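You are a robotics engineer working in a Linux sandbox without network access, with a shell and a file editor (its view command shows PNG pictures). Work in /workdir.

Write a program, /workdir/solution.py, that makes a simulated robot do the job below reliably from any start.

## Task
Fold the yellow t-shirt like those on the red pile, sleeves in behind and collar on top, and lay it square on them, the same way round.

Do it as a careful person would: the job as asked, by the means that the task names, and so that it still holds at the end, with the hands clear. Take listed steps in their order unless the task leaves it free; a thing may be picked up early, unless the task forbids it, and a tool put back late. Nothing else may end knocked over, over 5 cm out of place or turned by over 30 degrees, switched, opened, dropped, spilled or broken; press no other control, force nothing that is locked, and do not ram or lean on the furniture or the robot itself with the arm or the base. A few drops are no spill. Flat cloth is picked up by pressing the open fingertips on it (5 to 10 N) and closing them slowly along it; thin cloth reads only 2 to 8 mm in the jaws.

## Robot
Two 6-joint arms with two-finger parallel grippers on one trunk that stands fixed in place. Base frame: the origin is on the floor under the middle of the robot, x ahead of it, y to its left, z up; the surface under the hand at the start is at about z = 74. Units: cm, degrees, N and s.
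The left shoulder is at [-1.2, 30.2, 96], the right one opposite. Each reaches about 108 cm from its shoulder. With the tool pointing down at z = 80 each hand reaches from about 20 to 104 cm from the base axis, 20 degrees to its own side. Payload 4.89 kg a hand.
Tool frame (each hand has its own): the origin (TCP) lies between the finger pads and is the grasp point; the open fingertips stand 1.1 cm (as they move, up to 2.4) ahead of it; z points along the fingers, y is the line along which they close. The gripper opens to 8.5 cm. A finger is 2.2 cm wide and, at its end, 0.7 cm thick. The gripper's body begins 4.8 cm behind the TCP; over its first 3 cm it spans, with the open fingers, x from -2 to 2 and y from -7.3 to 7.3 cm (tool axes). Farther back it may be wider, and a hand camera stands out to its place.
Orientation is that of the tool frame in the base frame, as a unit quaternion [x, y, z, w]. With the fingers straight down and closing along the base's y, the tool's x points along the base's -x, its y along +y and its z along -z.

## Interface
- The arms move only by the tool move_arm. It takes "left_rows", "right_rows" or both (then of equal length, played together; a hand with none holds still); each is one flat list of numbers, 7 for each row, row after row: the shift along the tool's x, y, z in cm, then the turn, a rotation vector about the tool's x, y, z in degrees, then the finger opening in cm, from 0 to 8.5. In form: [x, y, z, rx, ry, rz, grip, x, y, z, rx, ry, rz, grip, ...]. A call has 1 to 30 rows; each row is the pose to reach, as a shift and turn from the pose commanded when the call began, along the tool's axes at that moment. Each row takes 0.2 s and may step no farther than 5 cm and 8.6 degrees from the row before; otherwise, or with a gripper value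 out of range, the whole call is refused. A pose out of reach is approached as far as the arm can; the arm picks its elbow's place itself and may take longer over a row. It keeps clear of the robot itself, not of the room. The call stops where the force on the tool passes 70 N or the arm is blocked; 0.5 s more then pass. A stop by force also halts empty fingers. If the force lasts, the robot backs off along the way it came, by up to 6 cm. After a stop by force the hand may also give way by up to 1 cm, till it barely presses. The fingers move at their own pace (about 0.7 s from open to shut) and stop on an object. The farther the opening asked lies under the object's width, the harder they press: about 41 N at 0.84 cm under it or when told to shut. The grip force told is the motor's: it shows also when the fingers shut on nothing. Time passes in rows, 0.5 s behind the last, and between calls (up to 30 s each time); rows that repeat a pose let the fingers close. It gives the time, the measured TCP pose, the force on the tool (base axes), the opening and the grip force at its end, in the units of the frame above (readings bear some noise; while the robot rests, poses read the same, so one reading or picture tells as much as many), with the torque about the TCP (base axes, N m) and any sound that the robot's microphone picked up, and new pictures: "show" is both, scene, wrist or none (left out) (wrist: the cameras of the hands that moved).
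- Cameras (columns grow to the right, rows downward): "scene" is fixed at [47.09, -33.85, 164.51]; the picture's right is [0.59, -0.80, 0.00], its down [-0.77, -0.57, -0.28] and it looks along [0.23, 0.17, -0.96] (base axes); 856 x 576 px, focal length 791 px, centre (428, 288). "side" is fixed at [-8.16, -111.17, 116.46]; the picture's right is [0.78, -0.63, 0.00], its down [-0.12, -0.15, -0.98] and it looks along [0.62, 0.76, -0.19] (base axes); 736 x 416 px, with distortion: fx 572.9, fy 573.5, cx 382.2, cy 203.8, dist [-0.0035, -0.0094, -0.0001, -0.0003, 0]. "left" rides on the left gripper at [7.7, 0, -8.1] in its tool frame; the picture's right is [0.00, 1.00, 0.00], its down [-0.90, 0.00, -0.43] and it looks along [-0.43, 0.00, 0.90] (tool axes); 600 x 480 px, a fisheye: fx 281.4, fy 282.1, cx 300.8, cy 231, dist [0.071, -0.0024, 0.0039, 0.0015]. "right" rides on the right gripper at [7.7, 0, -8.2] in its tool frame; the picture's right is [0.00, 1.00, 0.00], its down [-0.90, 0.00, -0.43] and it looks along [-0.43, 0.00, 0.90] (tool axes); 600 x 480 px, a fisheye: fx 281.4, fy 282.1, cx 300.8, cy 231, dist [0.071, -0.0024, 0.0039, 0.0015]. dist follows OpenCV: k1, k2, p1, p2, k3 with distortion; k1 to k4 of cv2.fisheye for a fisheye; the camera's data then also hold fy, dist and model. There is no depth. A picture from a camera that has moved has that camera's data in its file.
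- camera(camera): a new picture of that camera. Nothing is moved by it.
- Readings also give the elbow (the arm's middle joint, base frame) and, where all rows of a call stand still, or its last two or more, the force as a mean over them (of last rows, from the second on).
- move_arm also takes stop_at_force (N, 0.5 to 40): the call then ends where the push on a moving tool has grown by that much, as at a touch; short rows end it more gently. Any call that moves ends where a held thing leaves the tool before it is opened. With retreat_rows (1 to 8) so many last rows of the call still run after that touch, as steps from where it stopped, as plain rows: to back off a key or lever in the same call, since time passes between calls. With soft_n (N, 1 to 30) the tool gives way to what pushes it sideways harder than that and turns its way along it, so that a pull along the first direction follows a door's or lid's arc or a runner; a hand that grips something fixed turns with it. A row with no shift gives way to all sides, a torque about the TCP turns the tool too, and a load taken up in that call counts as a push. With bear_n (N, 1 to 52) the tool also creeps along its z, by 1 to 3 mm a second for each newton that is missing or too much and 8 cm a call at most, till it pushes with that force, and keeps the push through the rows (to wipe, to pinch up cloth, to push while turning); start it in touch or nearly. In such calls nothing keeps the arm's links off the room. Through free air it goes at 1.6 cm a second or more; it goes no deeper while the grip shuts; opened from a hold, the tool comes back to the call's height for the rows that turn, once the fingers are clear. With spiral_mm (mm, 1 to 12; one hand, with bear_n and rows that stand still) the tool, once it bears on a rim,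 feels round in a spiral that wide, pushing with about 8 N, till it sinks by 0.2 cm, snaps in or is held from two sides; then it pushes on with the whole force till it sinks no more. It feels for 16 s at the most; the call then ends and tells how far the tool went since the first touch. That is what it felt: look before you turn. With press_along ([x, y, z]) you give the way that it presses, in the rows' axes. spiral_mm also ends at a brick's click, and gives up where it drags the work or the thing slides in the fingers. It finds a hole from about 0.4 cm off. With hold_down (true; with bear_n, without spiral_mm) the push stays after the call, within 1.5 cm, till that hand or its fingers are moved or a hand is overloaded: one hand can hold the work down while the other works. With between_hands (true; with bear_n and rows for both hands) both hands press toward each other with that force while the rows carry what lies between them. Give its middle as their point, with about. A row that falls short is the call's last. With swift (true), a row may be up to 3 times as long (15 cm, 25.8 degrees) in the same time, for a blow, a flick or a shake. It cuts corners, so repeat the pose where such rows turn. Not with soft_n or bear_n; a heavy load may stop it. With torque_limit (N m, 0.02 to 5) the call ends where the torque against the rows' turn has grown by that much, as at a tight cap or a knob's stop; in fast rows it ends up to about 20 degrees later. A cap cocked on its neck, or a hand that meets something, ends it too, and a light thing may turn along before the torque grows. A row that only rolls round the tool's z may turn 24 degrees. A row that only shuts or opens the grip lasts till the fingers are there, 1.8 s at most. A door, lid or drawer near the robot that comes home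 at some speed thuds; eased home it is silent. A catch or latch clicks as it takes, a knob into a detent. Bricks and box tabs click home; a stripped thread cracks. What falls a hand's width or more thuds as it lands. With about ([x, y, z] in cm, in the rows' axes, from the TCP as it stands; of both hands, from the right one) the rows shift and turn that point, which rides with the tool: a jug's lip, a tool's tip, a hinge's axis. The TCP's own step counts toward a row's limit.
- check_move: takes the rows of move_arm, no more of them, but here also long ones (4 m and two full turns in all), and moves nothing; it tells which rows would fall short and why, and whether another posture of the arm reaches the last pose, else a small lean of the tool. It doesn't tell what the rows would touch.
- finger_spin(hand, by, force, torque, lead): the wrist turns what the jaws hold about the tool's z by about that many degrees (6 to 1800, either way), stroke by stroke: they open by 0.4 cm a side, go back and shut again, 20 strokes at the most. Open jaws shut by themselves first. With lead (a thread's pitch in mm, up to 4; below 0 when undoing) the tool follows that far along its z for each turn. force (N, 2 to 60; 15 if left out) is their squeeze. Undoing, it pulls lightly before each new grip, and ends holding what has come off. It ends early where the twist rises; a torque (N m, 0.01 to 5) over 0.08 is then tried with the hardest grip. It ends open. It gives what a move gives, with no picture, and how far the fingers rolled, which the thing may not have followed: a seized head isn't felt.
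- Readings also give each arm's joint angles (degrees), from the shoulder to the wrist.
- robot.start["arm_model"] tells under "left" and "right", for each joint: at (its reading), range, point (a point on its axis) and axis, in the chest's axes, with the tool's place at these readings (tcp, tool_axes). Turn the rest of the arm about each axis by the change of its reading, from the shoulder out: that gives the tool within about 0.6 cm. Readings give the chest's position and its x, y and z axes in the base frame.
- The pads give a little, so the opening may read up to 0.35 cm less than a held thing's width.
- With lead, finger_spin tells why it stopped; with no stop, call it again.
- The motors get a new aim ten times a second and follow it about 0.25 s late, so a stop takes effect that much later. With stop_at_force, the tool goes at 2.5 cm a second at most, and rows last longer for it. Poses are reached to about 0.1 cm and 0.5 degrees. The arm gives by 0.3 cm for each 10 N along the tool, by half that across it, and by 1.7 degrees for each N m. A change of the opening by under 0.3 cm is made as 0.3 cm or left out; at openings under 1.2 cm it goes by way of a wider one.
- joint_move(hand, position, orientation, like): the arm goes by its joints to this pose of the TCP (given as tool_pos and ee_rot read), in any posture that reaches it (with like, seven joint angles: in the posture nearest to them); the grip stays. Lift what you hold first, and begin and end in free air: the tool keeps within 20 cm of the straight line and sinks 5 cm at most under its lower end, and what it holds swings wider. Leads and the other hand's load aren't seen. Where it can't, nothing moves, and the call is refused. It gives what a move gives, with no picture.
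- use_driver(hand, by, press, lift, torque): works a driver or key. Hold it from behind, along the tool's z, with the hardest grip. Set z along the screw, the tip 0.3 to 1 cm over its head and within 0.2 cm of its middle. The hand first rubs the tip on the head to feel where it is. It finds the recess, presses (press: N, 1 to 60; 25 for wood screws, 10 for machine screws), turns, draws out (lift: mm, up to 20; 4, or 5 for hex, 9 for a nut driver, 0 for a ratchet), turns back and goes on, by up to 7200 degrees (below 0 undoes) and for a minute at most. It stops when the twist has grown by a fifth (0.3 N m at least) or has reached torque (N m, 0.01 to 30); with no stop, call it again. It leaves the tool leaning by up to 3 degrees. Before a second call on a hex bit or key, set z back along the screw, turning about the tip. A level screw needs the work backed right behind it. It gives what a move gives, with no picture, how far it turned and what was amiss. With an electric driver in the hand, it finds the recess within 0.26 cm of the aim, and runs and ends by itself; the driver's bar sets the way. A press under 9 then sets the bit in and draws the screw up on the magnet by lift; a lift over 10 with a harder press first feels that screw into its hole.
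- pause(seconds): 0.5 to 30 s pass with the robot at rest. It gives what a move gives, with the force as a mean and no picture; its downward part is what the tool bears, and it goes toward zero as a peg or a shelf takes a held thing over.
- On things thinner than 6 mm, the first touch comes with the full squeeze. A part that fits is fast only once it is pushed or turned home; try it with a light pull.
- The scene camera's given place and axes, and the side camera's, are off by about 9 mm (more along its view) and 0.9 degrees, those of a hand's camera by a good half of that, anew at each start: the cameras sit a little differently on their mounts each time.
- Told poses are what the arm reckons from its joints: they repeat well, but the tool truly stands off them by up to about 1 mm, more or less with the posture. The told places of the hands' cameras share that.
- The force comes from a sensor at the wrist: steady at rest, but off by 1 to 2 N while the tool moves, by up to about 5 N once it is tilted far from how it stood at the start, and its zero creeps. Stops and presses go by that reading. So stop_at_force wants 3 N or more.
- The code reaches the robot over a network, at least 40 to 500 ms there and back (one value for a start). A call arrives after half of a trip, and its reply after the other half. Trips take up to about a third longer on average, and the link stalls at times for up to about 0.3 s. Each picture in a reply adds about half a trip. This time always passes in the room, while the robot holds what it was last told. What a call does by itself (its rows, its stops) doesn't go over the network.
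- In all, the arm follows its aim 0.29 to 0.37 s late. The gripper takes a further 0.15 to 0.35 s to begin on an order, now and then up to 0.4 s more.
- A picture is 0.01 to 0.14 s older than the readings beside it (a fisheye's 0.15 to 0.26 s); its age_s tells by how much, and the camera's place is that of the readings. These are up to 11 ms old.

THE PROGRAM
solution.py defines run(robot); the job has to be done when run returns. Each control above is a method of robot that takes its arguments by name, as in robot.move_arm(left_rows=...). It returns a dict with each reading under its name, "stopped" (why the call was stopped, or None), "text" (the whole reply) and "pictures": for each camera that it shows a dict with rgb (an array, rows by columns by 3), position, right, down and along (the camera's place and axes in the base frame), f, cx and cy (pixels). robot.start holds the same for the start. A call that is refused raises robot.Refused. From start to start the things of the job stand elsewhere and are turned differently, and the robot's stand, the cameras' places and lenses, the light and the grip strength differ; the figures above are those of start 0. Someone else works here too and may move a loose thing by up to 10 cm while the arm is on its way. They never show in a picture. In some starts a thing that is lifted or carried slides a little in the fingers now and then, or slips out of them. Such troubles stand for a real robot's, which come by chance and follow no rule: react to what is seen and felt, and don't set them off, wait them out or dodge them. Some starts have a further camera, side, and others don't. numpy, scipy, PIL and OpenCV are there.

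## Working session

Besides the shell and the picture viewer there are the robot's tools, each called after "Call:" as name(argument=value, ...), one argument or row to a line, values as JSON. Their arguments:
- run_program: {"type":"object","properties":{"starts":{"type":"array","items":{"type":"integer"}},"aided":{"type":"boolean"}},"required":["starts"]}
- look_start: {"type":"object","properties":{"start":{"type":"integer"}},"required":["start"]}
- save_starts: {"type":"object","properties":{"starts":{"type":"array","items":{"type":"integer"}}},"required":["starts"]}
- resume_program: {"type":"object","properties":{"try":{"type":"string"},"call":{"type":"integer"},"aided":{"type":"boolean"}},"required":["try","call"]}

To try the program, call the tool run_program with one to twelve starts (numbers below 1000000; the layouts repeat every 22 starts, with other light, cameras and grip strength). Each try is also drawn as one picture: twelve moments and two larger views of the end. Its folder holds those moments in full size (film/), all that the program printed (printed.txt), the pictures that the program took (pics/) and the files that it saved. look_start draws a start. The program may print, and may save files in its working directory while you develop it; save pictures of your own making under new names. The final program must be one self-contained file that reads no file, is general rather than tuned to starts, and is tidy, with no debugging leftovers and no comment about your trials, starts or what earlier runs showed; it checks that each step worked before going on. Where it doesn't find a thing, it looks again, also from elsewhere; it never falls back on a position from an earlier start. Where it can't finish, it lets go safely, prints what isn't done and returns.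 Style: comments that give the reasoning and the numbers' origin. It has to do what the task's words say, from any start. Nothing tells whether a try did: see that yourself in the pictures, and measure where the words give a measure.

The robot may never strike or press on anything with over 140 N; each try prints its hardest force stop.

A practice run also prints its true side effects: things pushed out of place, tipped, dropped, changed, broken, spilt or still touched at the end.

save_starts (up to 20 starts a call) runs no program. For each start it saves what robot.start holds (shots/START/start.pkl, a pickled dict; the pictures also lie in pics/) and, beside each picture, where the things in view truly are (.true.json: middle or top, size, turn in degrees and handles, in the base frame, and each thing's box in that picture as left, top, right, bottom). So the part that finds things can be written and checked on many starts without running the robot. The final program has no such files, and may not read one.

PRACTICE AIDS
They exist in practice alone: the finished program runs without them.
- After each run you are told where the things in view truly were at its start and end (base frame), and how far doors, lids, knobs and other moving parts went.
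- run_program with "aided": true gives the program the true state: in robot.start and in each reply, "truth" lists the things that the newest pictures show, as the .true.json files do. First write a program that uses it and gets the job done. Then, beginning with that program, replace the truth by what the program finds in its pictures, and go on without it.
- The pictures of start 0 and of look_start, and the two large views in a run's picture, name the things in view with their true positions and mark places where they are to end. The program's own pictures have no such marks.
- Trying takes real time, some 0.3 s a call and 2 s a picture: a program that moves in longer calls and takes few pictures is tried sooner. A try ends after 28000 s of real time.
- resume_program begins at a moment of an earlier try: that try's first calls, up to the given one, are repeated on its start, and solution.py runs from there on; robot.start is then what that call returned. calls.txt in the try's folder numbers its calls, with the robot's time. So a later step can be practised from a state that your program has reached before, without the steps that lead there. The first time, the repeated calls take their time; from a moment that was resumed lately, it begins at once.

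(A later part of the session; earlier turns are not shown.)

```bash
cd /workdir; cat src/a_base.py src/b_shapes.py
```

```text
import math

import cv2
import numpy as np
from scipy import ndimage
from scipy.spatial import cKDTree
from scipy.spatial.transform import Rotation

UP = np.array([0.0, 0.0, 1.0])
OPEN = 8.5          # the gripper's widest opening
TIP = 2.4           # shut fingertips stand this far ahead of the TCP
FINGER = 1.1        # half a finger's width
ROW_S = 0.2         # a row's duration


class Trouble(Exception):
    """A step did not work, but may be tried again."""


class Spoilt(Trouble):
    """The shirt isn't as the next step needs it, and has to be spread out anew."""


class Lost(Trouble):
    """There is no way to go on."""


def unit(x):
    x = np.asarray(x, float)
    return x / max(np.linalg.norm(x), 1e-9)


def norm(x):
    return float(np.linalg.norm(x))


def heading(degrees):
    a = math.radians(degrees)
    return np.array([math.cos(a), math.sin(a)])


def angle_of(d):
    return math.degrees(math.atan2(d[1], d[0]))


def left_of(d):
    return np.array([-d[1], d[0]])


def at(xy, z):
    return np.array([xy[0], xy[1], z], float)


def sides_of(axis):
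    """The matrix that takes a point to (right of the axis, along it)."""
    return np.column_stack([-left_of(axis), axis])


def leaning(tilt, toward):
    """The fingers' direction when they lean from straight down toward a heading."""
    t = math.radians(tilt)
    return at(unit(toward[:2]) * math.sin(t), -math.cos(t))


def through(*steps):
    """Steps, each a pose for every hand, regrouped as a path for every hand."""
    return {hand: [step[hand] for step in steps] for hand in steps[0]}


# ---------------------------------------------------------------- arms

class Arm:
    """One arm's geometry, in the working frame.

    A pose is 7 numbers: the TCP, the fingers' direction, and the roll of the
    last joint. Interpolating these never winds that joint past its stop.
    """

    ROLL_LIMIT = 168.0   # the joint stops at 175

    def __init__(self, name, model, chest, chest_axes):
        self.name = name
        point = np.array(model["point"]) @ chest_axes + chest
        axis = np.array(model["axis"]) @ chest_axes
        tcp = np.array(model["tcp"]) @ chest_axes + chest
        side = unit(axis[1])

        def in_plane(d):
            return norm(d - side * (d @ side))

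        self.foot = self.base = point[0]
        self.upper = in_plane(point[3] - point[1])
        self.fore = in_plane(point[4] - point[3])
        self.hand = abs((point[5] - tcp) @ unit(axis[6]))
        wrist = tcp + unit(point[6] - tcp) * self.hand
        self.link = in_plane(wrist - point[4])
        self.offset = float((wrist - point[0]) @ side)

    def chain(self, p, fingers):
        """The last link's direction, the forearm's end, and its distance from the shoulder."""
        wrist = p - fingers * self.hand
        d = wrist - self.base
        r = max(norm(d[:2]), abs(self.offset) + 1)
        ahead = heading(angle_of(d) - math.degrees(math.asin(self.offset / r)))
        side = at(left_of(ahead), 0)
        link = unit(np.cross(fingers, side))
        end = wrist - link * self.link - side * self.offset
        return link, end, norm(end - self.base)

    def spare(self, p, fingers):
        """How much farther the arm could stretch."""
        return self.upper + self.fore - self.chain(p, fingers)[2]

    def axes(self, pose):
        z = unit(pose[3:6])
        link = self.chain(pose[:3], z)[0]
        r = math.radians(pose[6])
        x = -(link * math.cos(r) + np.cross(link, z) * math.sin(r))
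        return np.column_stack([x, np.cross(z, x), z])

    def roll(self, p, fingers, front):
        """The roll that turns the hand's front (the side away from its camera) toward `front`."""
        link = self.chain(p, fingers)[0]
        return math.degrees(math.atan2(front @ np.cross(link, fingers), front @ link))

    def pose(self, p, fingers=-UP, front=None, near=None):
        """With `near`, the fingers may swap places: the roll nearest to it is taken."""
        p, fingers = np.asarray(p, float), unit(fingers)
        roll = 0.0 if front is None else self.roll(p, fingers, np.resize(np.r_[front, 0.0], 3))
        if near is not None:
            roll += 180 * round((near - roll) / 180)
            if abs(roll) > self.ROLL_LIMIT:
                roll -= math.copysign(180, roll)
        return np.r_[p, fingers, np.clip(roll, -self.ROLL_LIMIT, self.ROLL_LIMIT)]

    def within_reach(self, pose):
        """The pose, leaned about its fingertips as far as the arm needs to reach it."""
        tips, fingers = pose[:3] + TIP * unit(pose[3:6]), unit(pose[3:6])
        away = at(unit((tips - self.base)[:2]), 0)
        for _ in range(40):
            if self.spare(tips - TIP * fingers, fingers) > 1.0:
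                break
            fingers = unit(fingers + 0.015 * away)
        return np.r_[tips - TIP * fingers, fingers, pose[6]]


class Rig:
    """The robot, seen from a working frame that is later laid on the table's corner."""

    def __init__(self, robot):
        self.robot = robot
        self.now = robot.start
        chest, axes = np.array(self.now["chest position"]), np.array(self.now["chest axes"])
        self.arms = {h: Arm(h, robot.start["arm_model"][h], chest, axes) for h in ("left", "right")}
        self.left, self.right = self.arms["left"], self.arms["right"]
        self.grip = {h: OPEN if self.width(h) > 1.5 else 0.0 for h in self.arms}
        self.camera_shift = {h: np.zeros(3) for h in self.arms}   # in the tool's axes
        self.set_frame(np.zeros(3), np.eye(3))

    def set_frame(self, origin, axes):
        self.origin, self.frame = origin, axes
        for arm in self.arms.values():
            arm.base = (arm.foot - origin) @ axes

    def width(self, hand):
        return self.now[hand + "_grip_width"]

    def force(self, hand):
        return np.array(self.now[hand + "_ft_force"]) @ self.frame

    def tcp(self, hand):
        return (np.array(self.now[hand + "_tool_pos"]) - self.origin) @ self.frame

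    def axes(self, hand):
        return self.frame.T @ Rotation.from_quat(self.now[hand + "_ee_rot"]).as_matrix()

    def pose(self, hand):
        p, axes = self.tcp(hand), self.axes(hand)
        return np.r_[p, axes[:, 2], self.arms[hand].roll(p, axes[:, 2], -axes[:, 0])]

    def picture(self, hand):
        reply = self.now
        if hand not in (reply.get("pictures") or {}):
            reply = self.robot.camera(camera=hand)
        picture = Picture(reply["pictures"][hand], self.origin, self.frame)
        picture.place += self.axes(hand) @ self.camera_shift[hand]
        return picture

    def plan(self):
        return Plan(self)


class Plan:
    """A sequence of moves, sent in as few calls as possible."""

    def __init__(self, rig):
        self.rig = rig
        self.state = {h: np.r_[rig.pose(h), rig.grip[h]] for h in rig.arms}
        self.legs = []
        self.used = set()

    def pose(self, hand):
        return self.state[hand][:7].copy()

    def go(self, left=None, right=None, speed=22.0, ease=1, grip=None):
        """Pass through the poses, both hands in step.

        `ease` averages the path over so many rows. That rounds its corners, and
        over 6 rows (a hanging shirt's period of 1.3 s) it leaves no swing.
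        """
        ways = {h: np.atleast_2d(w) for h, w in (("left", left), ("right", right)) if w is not None}
        self.used |= set(ways)
        rows = {h: [s[:7]] for h, s in self.state.items()}
        for i in range(max(len(w) for w in ways.values())):
            goals = {h: ways[h][min(i, len(ways[h]) - 1)] if h in ways else rows[h][-1] for h in rows}
            count = max(self._count(h, rows[h][-1], goals[h], speed) for h in ways)
            for h in rows:
                rows[h] += list(np.linspace(rows[h][-1], goals[h], count + 1)[1:])
        leg = {}
        for h in rows:
            path = np.array([rows[h][0]] * (ease - 1) + rows[h][1:] + [rows[h][-1]] * (ease - 1))
            path = [path[i:i + ease].mean(0) for i in range(len(path) - ease + 1)]
            if h in ways:
                path = [self.rig.arms[h].within_reach(pose) for pose in path]
            opening = grip if grip is not None and h in ways else self.state[h][7]
            leg[h] = np.c_[path, np.full(len(path), opening)]
        return self._add(leg)

    def _count(self, hand, a, b, speed):
        """Rows needed to keep under the speed and under a row's limit of 5 cm and 8.6 degrees."""
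        arm = self.rig.arms[hand]
        turns = Rotation.from_matrix([arm.axes(x) for x in np.linspace(a, b, 9)])
        turn = 8 * np.degrees((turns[:-1].inv() * turns[1:]).magnitude()).max()
        return max(1, math.ceil(norm(b[:3] - a[:3]) / min(speed * ROW_S, 4.7)), math.ceil(turn / 7.8))

    def grip(self, **openings):
        """A row that only works the fingers lasts until they are there."""
        self.used |= set(openings)
        return self._add({h: np.r_[s[:7], openings.get(h, s[7])][None] for h, s in self.state.items()})

    def wait(self, rows):
        return self._add({h: np.tile(s, (rows, 1)) for h, s in self.state.items()})

    def _add(self, leg):
        self.legs.append(leg)
        self.state = {h: leg[h][-1] for h in leg}
        return self

    def run(self, look=False, **options):
        """Returns why the robot stopped early, or None."""
        calls = []
        for leg in self.legs:
            for i in range(0, len(leg["left"]), 30):
                part = {h: leg[h][i:i + 30] for h in leg}
                if calls and len(calls[-1]["left"]) + len(part["left"]) <= 30:
                    calls[-1] = {h: np.vstack([calls[-1][h], part[h]]) for h in part}
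                else:
                    calls.append(part)
        rig = self.rig
        for call in calls:
            arguments = dict(options, **{h + "_rows": self._rows(h, call[h]) for h in self.used})
            if look and call is calls[-1]:
                arguments["show"] = "wrist"
            rig.now = rig.robot.move_arm(**arguments)
            for h in self.used:
                rig.grip[h] = float(call[h][0 if rig.now["stopped"] else -1, 7])
            if rig.now["stopped"]:
                return rig.now["stopped"]
        return None

    def _rows(self, hand, path):
        """Rows from the measured pose; a step over the limit is cut short and made up by the next."""
        p, axes = self.rig.tcp(hand), self.rig.axes(hand)
        shift, turn, rows = np.zeros(3), Rotation.identity(), []
        for pose in path:
            step = (pose[:3] - p) @ axes - shift
            shift = shift + step * min(1.0, 4.95 / max(norm(step), 1e-9))
            goal = Rotation.from_matrix(axes.T @ self.rig.arms[hand].axes(pose))
            step = (turn.inv() * goal).as_rotvec(degrees=True)
            turn = turn * Rotation.from_rotvec(step * min(1.0, 8.3 / max(norm(step), 1e-9)), degrees=True)
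            rows += [*shift, *turn.as_rotvec(degrees=True), pose[7]]
        return [round(float(x), 3) for x in rows]


# ---------------------------------------------------------------- pictures

class Picture:
    """A hand camera's picture, with the camera's place in the working frame."""

    def __init__(self, data, origin, frame):
        self.rgb = np.ascontiguousarray(data["rgb"], np.uint8)
        self.place = (np.array(data["position"]) - origin) @ frame
        self.axes = frame.T @ np.column_stack([data["right"], data["down"], data["along"]])
        self.focal = np.array([data["f"], data.get("fy", data["f"])])
        self.centre = np.array([data["cx"], data["cy"]])
        self.theta = np.linspace(0, 1.5, 301)
        self.radius = self.theta * np.polyval([*np.array(data["dist"])[::-1], 1], self.theta ** 2)

    def pixels(self, points):
        d = (points - self.place) @ self.axes
        r = np.hypot(d[..., 0], d[..., 1]) + 1e-9
        scale = np.interp(np.arctan2(r, d[..., 2]), self.theta, self.radius) / r
        return d[..., :2] * scale[..., None] * self.focal + self.centre

    def rays(self, pixels):
        d = (np.asarray(pixels, float) - self.centre) / self.focal
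        r = np.hypot(d[..., 0], d[..., 1]) + 1e-9
        theta = np.interp(r, self.radius, self.theta)
        return np.concatenate([d * (np.sin(theta) / r)[..., None], np.cos(theta)[..., None]], -1) @ self.axes.T

    def clear(self):
        """Pixels inside the lens's circle that the open fingers don't cover."""
        rows, cols = np.indices(self.rgb.shape[:2])
        x, y = (cols - self.centre[0]) / self.focal[0], (rows - self.centre[1]) / self.focal[1]
        # The open fingertips show 0.2 to 0.3 rad under the centre and 0.37 rad to each side.
        return (np.hypot(x, y) < 1.15) & ((y < 0.16) | ((abs(x) < 0.3) & (y < 0.55)))


def disc(radius):
    size = 2 * int(round(radius)) + 1
    return cv2.getStructuringElement(cv2.MORPH_ELLIPSE, (size, size))


def opened(mask, radius):
    return cv2.morphologyEx(mask.astype(np.uint8), cv2.MORPH_OPEN, disc(radius)) > 0


def closed(mask, radius):
    return cv2.morphologyEx(mask.astype(np.uint8), cv2.MORPH_CLOSE, disc(radius)) > 0


def largest(mask):
    labels, count = ndimage.label(mask)
    if count == 0:
        return mask
    return labels == 1 + np.argmax(np.bincount(labels.ravel())[1:])


class TopView:
    """A picture redrawn as seen from straight above, true to scale at one height.

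    Colours are told by log(red/green) and log(blue/green), less the table's,
    which takes out shade and the camera's cast. The shirt then reads
    (0.3, -0.8), the pile (0.8, 0), wood (0.3, -0.2) and the wall (0.1, 0.05).
    """

    STEP = 0.25   # between an outline's points

    def __init__(self, picture, low, high, z=0.0, scale=5.0):
        self.low, self.scale = np.array(low, float), scale
        cols, rows = np.ceil((np.array(high) - self.low) * scale).astype(int)
        self.grid = self.points(np.stack(np.meshgrid(np.arange(cols), np.arange(rows)), -1))
        source = picture.pixels(np.dstack([self.grid, np.full((rows, cols), z)])).astype(np.float32)
        self.rgb = cv2.remap(picture.rgb, source, None, cv2.INTER_CUBIC)
        self.seen = cv2.remap(picture.clear().astype(np.uint8), source, None, cv2.INTER_NEAREST) > 0
        r, g, b = cv2.split(np.log(cv2.GaussianBlur(self.rgb.astype(np.float32), (0, 0), 0.8) + 2))
        self.redness, self.blueness = r - g, b - g
        coloured = opened(self.seen & ((self.redness > 0.5) | (self.blueness < -0.65)), scale / 2)
        table = self.seen & (self.redness < 0.1) & (self.blueness > -0.35)
        table &= ndimage.distance_transform_edt(~coloured) < 10 * scale
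        if table.any():
            self.redness -= np.median(self.redness[table])
            self.blueness -= np.median(self.blueness[table])

    def points(self, cells):
        return self.low + np.asarray(cells, float) / self.scale

    def cells(self, points):
        return (np.asarray(points, float) - self.low) * self.scale

    def sample(self, image, points):
        cells = self.cells(points)
        return ndimage.map_coordinates(np.asarray(image, np.float32), [cells[..., 1], cells[..., 0]], order=1)

    def area(self, mask):
        return mask.sum() / self.scale ** 2

    def outline(self, mask):
        """A patch's outline as evenly spaced, lightly smoothed points, anticlockwise."""
        if self.area(mask) < 8:
            raise Trouble("the cloth isn't in the picture")
        contour = max(cv2.findContours(mask.astype(np.uint8), cv2.RETR_EXTERNAL, cv2.CHAIN_APPROX_NONE)[0], key=len)
        ring = self.points(contour[::1 if cv2.contourArea(contour, True) > 0 else -1, 0])
        return spaced(ndimage.gaussian_filter1d(ring, 1.0, axis=0, mode="wrap"), self.STEP)

    def yellow(self):
        return self.seen & (self.blueness < -0.42) & (self.redness < 0.62)

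    def red(self):
        return self.seen & (self.redness > 0.45) & (self.blueness > -0.3)

    def bare(self):
        """The table's own colour; the hands are as grey, but far darker."""
        grey = self.seen & (abs(self.redness) < 0.12) & (abs(self.blueness) < 0.2)
        return grey & (self.rgb[..., 1] > 0.55 * np.median(self.rgb[grey, 1])) if grey.any() else grey

    def shirt(self):
        """The shirt, with its print."""
        return ndimage.binary_fill_holes(largest(opened(self.yellow(), 1)))

    def pile(self):
        """The largest patch of plain red; a checked pattern doesn't outlast the opening."""
        return largest(opened(self.red(), 1.5 * self.scale))


# ---------------------------------------------------------------- shapes

def find_table(picture, height):
    """The table's corner next to the shirt, and the direction along its near edge (base frame).

    The top is greener than the floor and the wall; both edges are found as
    the straight lines over which that steps up most.
    """
    view = TopView(picture, picture.place[:2] - 90, picture.place[:2] + 90, height, 2.0)
    shirt, pile = view.shirt(), view.pile()
    if view.area(shirt) < 60 or view.area(pile) < 100:
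        return None
    middle = view.grid[shirt].mean(0)
    plain = view.seen & ~ndimage.binary_dilation(shirt | pile, iterations=3)
    green = np.clip(-0.75 * view.redness - 0.25 * view.blueness, -0.12, 0.02)
    offsets = np.arange(-55, 0, 0.5)

    def edge(inward, span):
        points = middle + offsets[:, None, None] * inward + span[None, :, None] * left_of(inward)
        values, valid = view.sample(green, points), view.sample(plain, points) > 0.99
        steps = np.where(valid[6:] & valid[:-6], values[6:] - values[:-6], 0).mean(1)
        steps = ndimage.gaussian_filter1d(steps, 2)
        return steps.max(), offsets[3 + steps.argmax()]

    ahead = angle_of(middle)
    _, angle = max((edge(heading(a), np.arange(-70, 15))[0], a) for a in ahead + np.arange(-60, 30, 1.0))
    inward = heading(angle)
    along = -left_of(inward)
    near_step, near = edge(inward, np.arange(-40, 15))
    end_step, end = edge(along, np.arange(near + 3, near + 45))
    if min(near_step, end_step) < 0.012:
        return None
    return middle + near * inward + end * along, along


def near_edge(view, x):
    """The table's near edge beside x, where the working frame only has it to about 1 cm."""
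    green = np.clip(-0.75 * view.redness - 0.25 * view.blueness, -0.12, 0.02)
    plain = view.seen & ~ndimage.binary_dilation(view.shirt(), iterations=int(view.scale))
    ys = np.arange(-3, 3, 0.1)
    points = np.dstack(np.meshgrid(x + np.arange(-20, 20.0), ys))
    values, valid = view.sample(green, points), view.sample(plain, points) > 0.99
    steps = np.where(valid[10:] & valid[:-10], values[10:] - values[:-10], 0).mean(1)
    return ys[5 + ndimage.gaussian_filter1d(steps, 3).argmax()]


def spaced(polygon, step):
    """Evenly spaced points round a closed polygon."""
    ring = np.vstack([polygon, polygon[:1]])
    run = np.r_[0, np.cumsum(np.linalg.norm(np.diff(ring, axis=0), axis=1))]
    return np.column_stack([np.interp(np.arange(0, run[-1], step), run, ring[:, k]) for k in (0, 1)])


class Tip:
    """A corner of an outline: its place, the way it points, and how far it turns (degrees)."""

    def __init__(self, place, out, turn):
        self.place, self.out, self.turn = place, out, turn


def find_tips(ring, least=35):
    """Corners, judged over 3 cm of the outline to each side."""
    count = int(3.0 / TopView.STEP)
    before, after = ring - np.roll(ring, count, 0), np.roll(ring, -count, 0) - ring
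    turn = np.degrees(np.arctan2(before[:, 0] * after[:, 1] - before[:, 1] * after[:, 0], (before * after).sum(1)))
    peaks = (turn == ndimage.maximum_filter1d(turn, 2 * count + 1, mode="wrap")) & (turn > least)
    return [Tip(ring[i], unit(unit(before[i]) - unit(after[i])), turn[i]) for i in np.flatnonzero(peaks)]


def triangulate(first, second, point):
    """Where a tip truly is that the first picture shows over a point of the table: where both agree."""
    patch = np.dstack([*np.meshgrid(*[np.linspace(-0.7, 0.7, 15)] * 2), np.zeros((15, 15))])
    logs = [np.log(cv2.GaussianBlur(p.rgb.astype(np.float32), (0, 0), 1.0) + 2) for p in (first, second)]
    bluenesses = [image[..., 2] - image[..., 1] for image in logs]

    def mismatch(place):
        a, b = (cv2.remap(image, p.pixels(place + patch).astype(np.float32), None, cv2.INTER_LINEAR)
                for image, p in zip(bluenesses, (first, second)))
        return (a - b).var()

    ray = (first.place - at(point, 0)) / first.place[2]
    return min((at(point, 0) + z * ray for z in np.arange(-1.0, 9.0, 0.1)), key=mismatch)


class Layout:
    """The shirt's pattern fitted to its outline, lying open with the collar away from the robot.

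    Its own coordinates are x to the right of the middle line and y up from the
    hem. Only the named sides (-1 left, 1 right) are fitted; the other is folded in.
    """

    # Half of the outline, from the middle of the hem round to the neck, measured on the flat shirt.
    HALF = np.array([(0, 0), (16, 0), (17.3, 28.5), (19.8, 28.5), (25.6, 35.7), (14.8, 43.5), (6.4, 46), (5.3, 47.2), (0, 45.8)])
    HEM, ARMPIT, CUFF, COLLAR = HALF[[1, 2, 4, 7]]

    def __init__(self, view, sides=(-1, 1)):
        mask = view.shirt()
        ring = view.outline(mask)
        pattern = spaced(np.vstack([self.HALF, self.HALF[-2:0:-1] * (-1, 1)]), 0.5)
        pattern = pattern[np.any([side * pattern[:, 0] > -self.COLLAR[0] for side in sides], axis=0)]
        body = abs(pattern[:, 0]) <= self.ARMPIT[0]
        # Sleeves lie as they fall, while the collar has to end in the middle.
        trust = np.where(body, np.where(pattern[:, 1] > self.HALF[-1, 1] - 0.5, 5.0, 1.0), 0.1)
        tree = cKDTree(ring)
        self.axis, self.origin = heading(90), ring.mean(0) - pattern.mean(0)
        for reach in np.geomspace(8, 1, 60):
            gaps, nearest = tree.query(self.place(pattern))
            weights = trust / (1 + (gaps / reach) ** 2)   # a rumpled stretch shouldn't pull the fit
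            a, b = (np.average(p, 0, weights) for p in (pattern, ring[nearest]))
            m = (pattern - a).T @ ((ring[nearest] - b) * weights[:, None])
            self.axis = left_of(unit([m[0, 0] + m[1, 1], m[0, 1] - m[1, 0]]))
            self.origin = b - sides_of(self.axis) @ a
        self.ring = (ring - self.origin) @ sides_of(self.axis)
        self.misfit = np.percentile(gaps[body], 93)
        self.sleeves = min(self.edge(side, self.CUFF[1], 8) for side in sides)
        # The print, which is on the front, covers about 40 cm2.
        self.face_up = view.area(mask & ~view.yellow()) > 10

    def place(self, points):
        return self.origin + np.asarray(points) @ sides_of(self.axis).T

    def edge(self, side, y, span=1.5):
        """How far the outline reaches to one side, about the height y."""
        return (side * self.ring[abs(self.ring[:, 1] - y) < span, 0]).max(initial=0.0)

    def holds(self, side):
        """Where to pinch a side: just inside its hem corner and its cuff's outer corner."""
        low, high = (self.ring[(self.ring[:, 1] > self.ARMPIT[1] / 2) == upper] for upper in (False, True))
        hem = low[np.argmax(low @ (side, -1))] + (-1.2 * side, 1.7)
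        cuff = high[np.argmax(high @ (side, 0.15))] + (-1.4 * side, -0.2)
        return {"left": hem, "right": cuff}


class Box:
    """A rectangle fitted to an outline's four sides; `axis` points along its length, to the collar."""

    def __init__(self, ring, axis):
        for _ in range(3):
            local = ring @ sides_of(axis)
            low, high = np.percentile(local, [3, 97], axis=0)
            local -= (low + high) / 2
            # Corners are rounded, so each side is judged by its middle 70 %.
            inner = abs(local) < 0.35 * (high - low)
            flanks = [np.polyfit(*local[(side * local[:, 0] > 0) & inner[:, 1]].T[::-1], 1) for side in (-1, 1)]
            # The fold's edge is nearly straight; the collar's end is taken at the collar's points.
            ends = np.median(local[(local[:, 1] < 0) & inner[:, 0], 1]), np.percentile(local[inner[:, 0], 1], 95)
            self.centre = sides_of(axis) @ ((low + high) / 2 + ((flanks[0][1] + flanks[1][1]) / 2, sum(ends) / 2))
            self.width, self.length = flanks[1][1] - flanks[0][1], ends[1] - ends[0]
            axis = unit(sides_of(axis) @ ((flanks[0][0] + flanks[1][0]) / 2, 1))
        self.axis, self.ring = axis, ring

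    def point(self, across, along):
        """A place in the box, given in halves of its width and length."""
        return self.centre + sides_of(self.axis) @ (across * self.width / 2, along * self.length / 2)

    def corners(self):
        return np.array([self.point(*c) for c in ((-1, -1), (1, -1), (1, 1), (-1, 1))])

    def beyond(self, points):
        """How far points lie outside the box (below 0: inside)."""
        return (abs((points - self.centre) @ sides_of(self.axis)) - (self.width / 2, self.length / 2)).max(-1)

    def follow(self, view):
        """Shift and turn the box to where it holds most red and least bare table; hidden parts don't count."""
        evidence = view.red().astype(np.float32) - view.bare()
        cells = np.arange(-17 * view.scale, 17 * view.scale + 1) / view.scale
        around, axis = self.centre + np.dstack(np.meshgrid(cells, cells)), self.axis
        fits = []
        for turn in sorted(range(-30, 31, 3), key=abs):
            self.axis = heading(angle_of(axis) + turn)
            score = cv2.filter2D(evidence, -1, (self.beyond(around) < 0).astype(np.float32), borderType=cv2.BORDER_CONSTANT)
            if turn == 0:
                # A move must win by a strip 1.2 cm wide, which is more than this oblique view errs by.
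                fits.append((view.sample(score, self.centre[None])[0] + 1.2 * self.length * view.scale ** 2, self.centre, axis))
            fits.append((score.max(), view.grid.reshape(-1, 2)[score.argmax()], self.axis))
        log("follow", np.array([f[0] for f in fits[:4]]) / view.scale ** 2, fits[1][1] - self.centre)  # DEV
        _, self.centre, self.axis = max(fits, key=lambda fit: fit[0])


def collar_end(view, mask):
    """The direction from a folded shirt's middle to its collar, whose seams show as fine dark lines."""
    centre, _, turn = cv2.minAreaRect(view.outline(mask).astype(np.float32))
    light = np.log(cv2.GaussianBlur(view.rgb[..., 0].astype(np.float32), (0, 0), 0.12 * view.scale) + 2)
    seams = cv2.morphologyEx(light, cv2.MORPH_BLACKHAT, disc(0.7 * view.scale))
    inner = ndimage.distance_transform_edt(mask) > 1.6 * view.scale

    def score(way):
        patch = inner & (np.linalg.norm(view.grid - centre - 9 * way, axis=2) < 6)
        return np.mean(seams[patch] ** 2) if patch.any() else 0.0

    return max((heading(turn + a) for a in (0, 90, 180, 270)), key=score)
```

```bash
cd /workdir; cat src/d_hands.py src/e_spread.py
```

```text
# ---------------------------------------------------------------- hands at the table

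class Hands:
    """Looking at the table and pinching cloth on it, in the table's frame.

    x runs along the near edge from the corner by the wall, y into the table,
    z up from its top. A hand is placed by its shut fingertips.
    """

    TABLE = 74.0      # the robot's data give the table's height roughly; it is then felt
    PRESS = 0.38      # the arm gives 0.3 cm per 10 N: about 5 N with open fingers, 12 N shut
    PINCH = 4.0       # this opening gathers a pleat 2 cm high, which fills the pads
    HOLDING = 0.12    # empty jaws read under 0.05 cm, two layers of the shirt 0.2 or more
    # Corners of the gripper's body and of its camera, in the tool's frame.
    HULL = np.array([(x, s * y, z) for s in (-1, 1) for x, y, z in
                     ((2, 7.3, -5), (-2, 7.3, -5), (-4.5, 4.5, -12), (10.5, 2.5, -8))])

    def __init__(self, robot):
        self.rig = Rig(robot)
        self.arms = self.rig.arms
        self.pile, self.pile_top = None, 4.0   # a guess, until the top has been felt

    def room(self, hand, pose, other=None):
        """What is left of the arm's reach, and of its way to the wall, its own base and the other wrist."""
        arm, p, fingers = self.arms[hand], pose[:3], pose[3:6]
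        wrist = p - fingers * arm.hand
        room = min(arm.spare(p, fingers) - 1.5, p[0] + (self.HULL @ arm.axes(pose)[0]).min(),
                   norm((wrist - arm.base)[:2]) - 29.0)   # the arm refuses to fold up closer than 28 cm
        if hand == "left":
            # The forearm, about 5.5 cm thick to each side, runs one wrist offset nearer the wall than the hand.
            room = min(room, wrist[0] - abs(arm.offset) - 5.5)
        if other is not None:
            room = min(room, norm(wrist - other[:3] + other[3:6] * arm.hand) - 17.0)
        return room

    def first_with_room(self, hand, poses, other=None):
        options = []
        for pose in poses:
            options.append((self.room(hand, pose, other), pose))
            if options[-1][0] >= 0:
                break
        return max(options, key=lambda option: option[0])[1]

    def pose(self, hand, xy, z, front=heading(90), level=False, other=None):
        """The fingertips' lowest point at (xy, z), the jaws closing across `front`.

        Where the arm needs it the hand leans away from the shoulder or toward the
        wall; with `level` only in the plane of `front`, so both fingertips touch alike.
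        """
        arm, front = self.arms[hand], unit(front)
        away = np.asarray(xy) - arm.base[:2]
        turns = (0, 30, 60, 90) if hand == "left" else (0, 30, 180)
        ways = [front * np.sign(front @ away)] if level else [heading(angle_of(away) + a) for a in turns]

        def leaned(tilt, toward):
            fingers = leaning(tilt, toward)
            return arm.pose(at(xy, z + FINGER * math.sin(math.radians(tilt))) - TIP * fingers, fingers, front)

        return self.first_with_room(hand, (leaned(t, way) for t in range(0, 70, 3) for way in ways), other)

    def poses(self, level=False, **spots):
        """Poses for spots (xy, z, front); the right wrist makes way for the left."""
        poses = {}
        for hand in sorted(spots):
            poses[hand] = self.pose(hand, *spots[hand], level=level, other=poses.get("left"))
        return poses

    def front_for(self, hand, xy, wish, either=True):
        """The front nearest to the wish with which the hand can pinch at xy.

        Leaning by over 36 degrees would bring the hand's camera down on the table.
        """
        def cost(front):
            pose = self.pose(hand, xy, 0, front, level=True)
            tilt = math.degrees(math.acos(min(1.0, -pose[5])))
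            short = max(0.0, -self.room(hand, pose))
            off = math.degrees(math.acos(min(1.0, abs(front @ unit(wish)))))
            return off + 0.6 * tilt + 10 * max(0.0, tilt - 36) + 100 * short + 0.05 * abs(pose[6])

        angles = np.r_[np.arange(-60, 61, 10), np.arange(120, 241, 10) if either else []]
        return min((heading(angle_of(wish) + a) for a in angles), key=cost)

    def tips(self, hand):
        return self.rig.tcp(hand) + TIP * self.rig.axes(hand)[:, 2]

    def front(self, hand):
        return -self.rig.axes(hand)[:2, 0]

    def holds(self, hand):
        return self.rig.grip[hand] == 0 and self.rig.width(hand) > self.HOLDING

    def go(self, **move):
        return self.rig.plan().go(**move)

    def run(self, plan, look=False, **options):
        """Carry out a plan; raises Trouble unless the hands arrive with what they held."""
        held = [h for h in self.arms if self.holds(h)]
        stopped = plan.run(look, **options)
        note(self.rig, stopped, plan)  # DEV
        for hand in held:
            if self.rig.grip[hand] == 0 and not self.holds(hand):
                raise Trouble(f"the shirt slipped from the {hand} hand")
        if stopped and "stop_at_force" not in options:
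            raise Trouble(stopped)
        if not stopped and max(norm(plan.state[h][:3] - self.rig.tcp(h)) for h in plan.used) > 2.5:
            raise Trouble("an arm fell short of its aim")
        return stopped

    def parked(self):
        """The left hand off the table, and farther from the wall than its forearm reaches."""
        return self.pose("left", (36, -26), 26)

    def view(self, hand, centre=(48, 28), span=(52, 36), z=0.3, scale=5.0):
        view = TopView(self.rig.picture(hand), np.subtract(centre, span), np.add(centre, span), z, scale)
        show(view)  # DEV
        return view

    def look_at(self, xy, z, front=heading(90), **others):
        """Take a picture with the right hand's open fingers over xy."""
        self.run(self.go(right=self.pose("right", xy, z, front), grip=OPEN, ease=2, **others).wait(1), look=True)

    def look(self):
        """The whole working area; from 50 cm up the camera sees 60 cm between the picture's top and the fingers."""
        for xy in ((35, 26), (65, 22)):
            self.look_at(xy, 50, left=self.parked())
            view = self.view("right")
            if view.area(view.shirt()) > 60:
                return view
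        raise Lost("the yellow shirt is nowhere on the table")

    def feel(self, xy, z):
        """The height of the surface at xy, found with a light touch within 3 cm of z."""
        self.run(self.go(right=[self.pose("right", xy, z + 12), self.pose("right", xy, z + 3)], grip=0.0, ease=2).wait(1))
        touched = self.run(self.go(right=self.pose("right", xy, z - 3), speed=2), stop_at_force=3.5)
        height = self.tips("right")[2]
        self.run(self.go(right=self.pose("right", xy, z + 10)))
        if not touched:
            raise Lost("the fingers met nothing where the pictures show a surface")
        return height

    def find_table(self):
        """Lay the working frame on the table's corner, looking from 65 cm above it."""
        rig = self.rig
        for bearing, distance in ((-3, 54), (-30, 54), (-15, 40), (-55, 50)):
            xy = rig.right.base[:2] + distance * heading(bearing)
            self.run(self.go(right=rig.right.pose(at(xy, self.TABLE + 56), front=heading(bearing - 42))).wait(1), look=True)
            found = find_table(rig.picture("right"), self.TABLE)
            if found:
                corner, along = found
                rig.set_frame(at(corner, self.TABLE), np.column_stack([at(along, 0), at(left_of(along), 0), UP]))
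                return
        raise Lost("no table with a yellow shirt and a red pile was found")

    def survey(self):
        """Find the table and the pile, feel their heights, and correct the right camera's given place."""
        rig = self.rig
        self.find_table()
        first, view = rig.picture("right"), self.view("right", (60, 28), (64, 36))
        free = ndimage.distance_transform_edt(view.bare()) * (abs(view.grid - (40, 28)) < 18).all(2)
        pile = view.grid[view.pile()].mean(0)
        self.run(self.go(left=self.parked(), right=self.pose("right", (40, 28), 30)))
        rig.set_frame(rig.origin + UP * self.feel(view.grid.reshape(-1, 2)[free.argmax()], 0), rig.frame)

        # From one spot, facing two opposite ways, the camera's mounting error shifts the pile opposite ways.
        places = []
        for front in (heading(180), heading(0)):
            self.look_at(pile + 7.7 * front, 34, front)
            view = self.view("right", pile, 30, self.pile_top - 1)
            places.append(view.grid[view.pile()].mean(0))
        error = (places[0] - places[1]) / 2
        if norm(error) < 2:
            rig.camera_shift["right"] = at(error, 0) @ rig.axes("right")
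        log("table", rig.origin, "camera", error, places)  # DEV
        self.pile_top = self.feel(np.mean(places, 0), self.pile_top)
        self.measure_pile(np.mean(places, 0))

    def measure_pile(self, xy):
        """Look straight down on the pile, whose rounded edges lie 1 cm under its top."""
        for _ in range(3):
            self.look_at(xy + (0, 6), self.pile_top + 24)
            view = self.view("right", xy, 28, self.pile_top - 1, 8.0)
            mask = view.pile()
            self.pile = Box(view.outline(mask), collar_end(view, mask))
            log("pile", self.pile_top, self.pile.centre, angle_of(self.pile.axis), self.pile.width, self.pile.length)  # DEV
            if norm(self.pile.centre - xy) < 4:
                return
            xy = self.pile.centre
        raise Trouble("the pile couldn't be measured")

    def close_tip(self, hand, tip, z=0.3):
        """A tip that was seen from afar, found again in the hand's newest picture."""
        view = self.view(hand, tip.place, 16, z, 8.0)
        inside = ndimage.binary_erosion(view.seen, iterations=4)
        tips = [t for t in find_tips(view.outline(view.shirt()))
                if t.out @ tip.out > 0.4 and view.sample(inside, t.place[None])[0] > 0.9]
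        if not tips:
            raise Trouble("a corner of the shirt is no longer where it was")
        return max(tips, key=lambda t: 0.5 * (t.place - tip.place) @ tip.out - norm(t.place - tip.place))

    def ground(self, xy):
        """The height of what lies under the cloth; a pinch needs 3 cm beside the pile to miss it."""
        return self.pile_top if self.pile.beyond(xy) < 3 else 0.0

    def pinch(self, **spots):
        """Press the open fingertips on the cloth and shut them along it; spots are (xy, front)."""
        def poses(z):
            return self.poses(True, **{h: (xy, z + self.ground(xy), front) for h, (xy, front) in spots.items()})

        self.run(self.rig.plan().go(**through(poses(10), poses(3)), grip=self.PINCH, ease=2)
                 .go(**poses(-self.PRESS), speed=7).wait(1).grip(**dict.fromkeys(spots, 0.0)))
        missed = [h for h in spots if not self.holds(h)]
        if missed:
            self.run(self.rig.plan().grip(**dict.fromkeys(spots, self.PINCH)).go(**poses(10)))
            raise Trouble(f"the {missed[0]} hand caught no cloth")

    def release(self, *hands):
        """Open just enough to free the pleat, and rise clear of it."""
        above = self.poses(**{h: (self.tips(h)[:2], self.tips(h)[2] + 8, self.front(h)) for h in hands})
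        self.run(self.rig.plan().grip(**dict.fromkeys(hands, 2.5)).go(**above))

    def let_go(self):
        """Free both hands. What one still holds is drawn out over the table, so that its corners show."""
        holding = [h for h in self.arms if self.holds(h)]
        others = [h for h in self.arms if h not in holding[-1:]]
        self.release(*others)
        if holding:
            hand = holding[-1]
            away = {"left": self.parked()} if hand == "right" else {"right": self.pose("right", (75, 25), 40)}
            here = self.tips(hand)
            path = [self.pose(hand, here[:2], max(here[2], 25), self.front(hand)), self.pose(hand, (42, 21), 54),
                    self.pose(hand, (34, 17), 28), self.pose(hand, (18, 10), 3)]
            self.run(self.go(**{hand: path}, **away, ease=4))
            self.release(hand)


# ---------------------------------------------------------------- spreading

class Spreader(Hands):
    """Turns a heap into a shirt that lies flat on its face, hem toward the robot.

    Hung from any point, the shirt's lowest point is a corner. Hung from a cuff,
    that is the far hem corner; hung from both, it is the other cuff, which
    shares a side seam with that hem corner. Held by this pair the shirt hangs
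    flat, and is laid down like a tablecloth.
    """

    DIAGONAL = norm(Layout.CUFF + Layout.HEM)
    SEAM = Layout.CUFF - Layout.HEM

    def spread(self):
        for _ in range(5):
            view = self.look()
            layout = Layout(view)
            log("layout", layout.origin, angle_of(layout.axis), layout.misfit, layout.sleeves, layout.face_up, view.area(view.shirt()))  # DEV
            hems = [layout.place(layout.holds(side)["left"]) for side in (-1, 1)] if layout.misfit < 7 else []
            if not hems or not all(0.5 < y < 17 for _, y in hems):
                self.take_from_heap(view)
            elif layout.misfit < 2.8 and layout.sleeves > 21 and not layout.face_up and layout.axis[1] > 0.95:
                return layout
            else:
                # The held side is laid toward the wall, so taking the other one turns the shirt over.
                self.pinch_side(layout, 1 if layout.face_up else -1)
            self.lay_out()
        raise Trouble("the shirt wouldn't lie flat")

    def pinch_side(self, layout, side):
        spots = {h: layout.place(spot) for h, spot in layout.holds(side).items()}
        spots["left"] += layout.axis * max(0.0, 1.8 - spots["left"][1])   # the fingers must land on the table
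        spots = {h: (xy, self.front_for(h, xy, layout.axis, either=False)) for h, xy in spots.items()}
        self.pinch(**spots)
        return spots

    def take_from_heap(self, view):
        """Ends with a hem corner in the left hand and the cuff of the same side in the right."""
        tip = self.lowest_tip(view)
        for _ in range(4):
            self.pick(tip)
            tip, length = self.trail()
            if length < self.DIAGONAL - 4:
                # That wasn't a corner, but the trailing one is.
                self.run(self.go(right=self.pose("right", (42, 40), 6), left=self.parked(), ease=2))
                self.release("right")
                continue
            spot = tip.place - 1.1 * tip.out
            self.pinch(left=(spot, self.front_for("left", spot, heading(np.clip(angle_of(-tip.out), 65, 115)), False)))
            tip, along = self.third_corner(length)
            if along < length / 2:
                # Closing across the cuff's edge, and turning back from there, leaves the sleeve untwisted.
                self.pinch(right=(tip.place - 1.6 * tip.out, heading(angle_of(tip.out) + 55)))
                return
            # The cuff hung nearer the right hand, which so had the hem: begin again from this cuff.
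            self.run(self.go(left=self.pose("left", (18, 6), 4)))
            self.release("left")
        raise Trouble("no two corners of the shirt were found")

    def lowest_tip(self, view):
        """The heap's likeliest corner: sharp, and flat on the table, as a fold's end is not."""
        ring = view.outline(view.shirt())
        tips = [t for t in find_tips(ring) if min(t.place - 1.1 * t.out) > 3]
        if not tips:
            raise Trouble("the shirt shows no corner")
        middle = np.maximum(ring.mean(0), (20, 8))
        pictures = []
        for aside in (-8, 8):
            self.look_at(middle + (aside, 5), max(26, 1.2 * np.ptp(ring[:, 1])))
            pictures.append(self.rig.picture("right"))
        near = TopView(pictures[1], middle - 40, middle + 40, 0.0, 8.0)
        show(near)  # DEV
        tips = [t for t in find_tips(near.outline(near.shirt())) if min(t.place - 1.1 * t.out) > 3] or tips
        options = []
        for tip in sorted(tips, key=lambda t: -t.turn)[:4]:
            place = triangulate(pictures[1], pictures[0], tip.place)
            log("tip", tip.place, tip.turn, place, tip.out)  # DEV
            # 20 degrees more of sharpness count as much as 1 cm less of height.
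            options.append((place[2] - 0.05 * tip.turn, Tip(place[:2], tip.out, tip.turn)))
        return min(options, key=lambda option: option[0])[1]

    def pick(self, tip):
        """Pinch a tip with the right hand, after a last close look in case the shirt has moved."""
        front = self.front_for("right", tip.place, tip.out)
        z = self.ground(tip.place)
        self.look_at(tip.place + 2 * tip.out + 2 * front, z + 16, front, left=self.parked())
        tip = self.close_tip("right", tip, z + 1.0)
        spot = tip.place - 1.1 * tip.out
        self.pinch(right=(spot, self.front_for("right", spot, front, either=False)))

    def trail(self):
        """Hang the shirt from the right hand and draw it out; returns the trailing corner and its distance."""
        here = self.tips("right")[:2]
        # The corner lands within the left hand's reach, and the shirt passes to the left of the pile.
        start, way = np.array([26.0, 6.0]), heading(60)
        middle = np.array([32.0, 18.0])   # should the shirt slip, it falls well inside the table
        high = self.DIAGONAL + 8
        self.run(self.go(right=[self.pose("right", here, self.ground(here) + 12, self.front("right")),
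                                self.pose("right", (here + middle) / 2, 40, heading(150)),
                                self.pose("right", middle, high - 3, heading(150)),
                                self.pose("right", start + 2 * way, high, heading(150))], ease=6))
        self.run(self.go(right=[self.pose("right", start + 8 * way, high - 10, heading(150)),
                                self.pose("right", start + 34 * way, 28, heading(110)),
                                self.pose("right", start + (self.DIAGONAL + 3) * way, 14)],
                         left=[self.parked(), self.pose("left", start + (4, -14), 28),
                               self.pose("left", start + (3, 0), 24)], ease=3).wait(1), look=True)
        view = self.view("left", start + 12 * way, 28)
        ring = view.outline(view.shirt())
        tip = min(find_tips(ring), key=lambda t: t.place @ way)
        length = norm(self.tips("right") - at(tip.place, 0))
        log("trail", tip.place, tip.out, tip.turn, length)  # DEV
        return tip, length

    def third_corner(self, length):
        """Hang the shirt from its diagonal and lay it toward the wall, the lowest corner trailing.

        The right hand lets go. Returns that corner, and how far along the diagonal it hung.
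        """
        way = heading(80)

        def both(x, z):
            left = np.array([x, 1.0])
            return self.poses(left=(left, z), right=(left + (length - 1) * way, z, heading(100)))

        self.run(self.go(**through(both(34, 22), both(37, 42)), ease=4).wait(1))
        self.run(self.go(**through(both(31, 32), both(16, 14)), ease=3).grip(right=OPEN))
        self.look_at((44, 26), 34)
        view = self.view("right")
        tip = min(find_tips(view.outline(view.shirt())), key=lambda t: t.place @ left_of(way))
        along = (tip.place - self.tips("left")[:2]) @ way
        log("third", tip.place, tip.out, tip.turn, along)  # DEV
        return tip, along

    def lay_out(self):
        """Hang the shirt from the held side, and lay it down toward the wall."""
        # The far cuff, which lands first, has to stay 2 cm clear of the pile.
        beside = self.pile.ring[self.pile.ring[:, 1] > Layout.ARMPIT[1], 0].min(initial=100)
        end = np.clip(beside - 2 - Layout.CUFF[0] - Layout.HEM[0], 13, 16)

        def both(x, y, z, swung, span):
            """The cuff stands out from the hem corner upward at first, and toward the wall once `swung` is 90."""
            sideways, up = self.SEAM[0] * heading(90 - swung)
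            ahead = math.sqrt(span ** 2 - self.SEAM[0] ** 2)
            return self.poses(left=((x, y), z), right=((x - sideways, y + ahead), z + up, heading(95)))

        hang, high = end + 37, Layout.CUFF[0] + Layout.HEM[0] + 2.5
        span = norm(self.SEAM) - 5
        middle = (self.tips("left")[0] + hang) / 2
        self.run(self.go(**through(both(middle, 7, 24, -45, span), both(hang, 8, high, -15, span)), ease=5))
        # Draw the seam taut by feel: how much of it lies between the pinches differs.
        self.run(self.go(right=both(hang, 8, high, -15, span + 6.5)["right"]), stop_at_force=3.5)
        span = norm(self.tips("right") - self.tips("left"))
        log("span", span)  # DEV
        span -= 1.5
        self.run(self.go(**through(both(hang - 3, 8, high - 12, 0, span), both(end + 22, 8, 14, 45, span),
                                   both(end + 11, 7, 6, 75, span), both(end, 6, 2.5, 87, span)), ease=3))
        self.release("left", "right")
```

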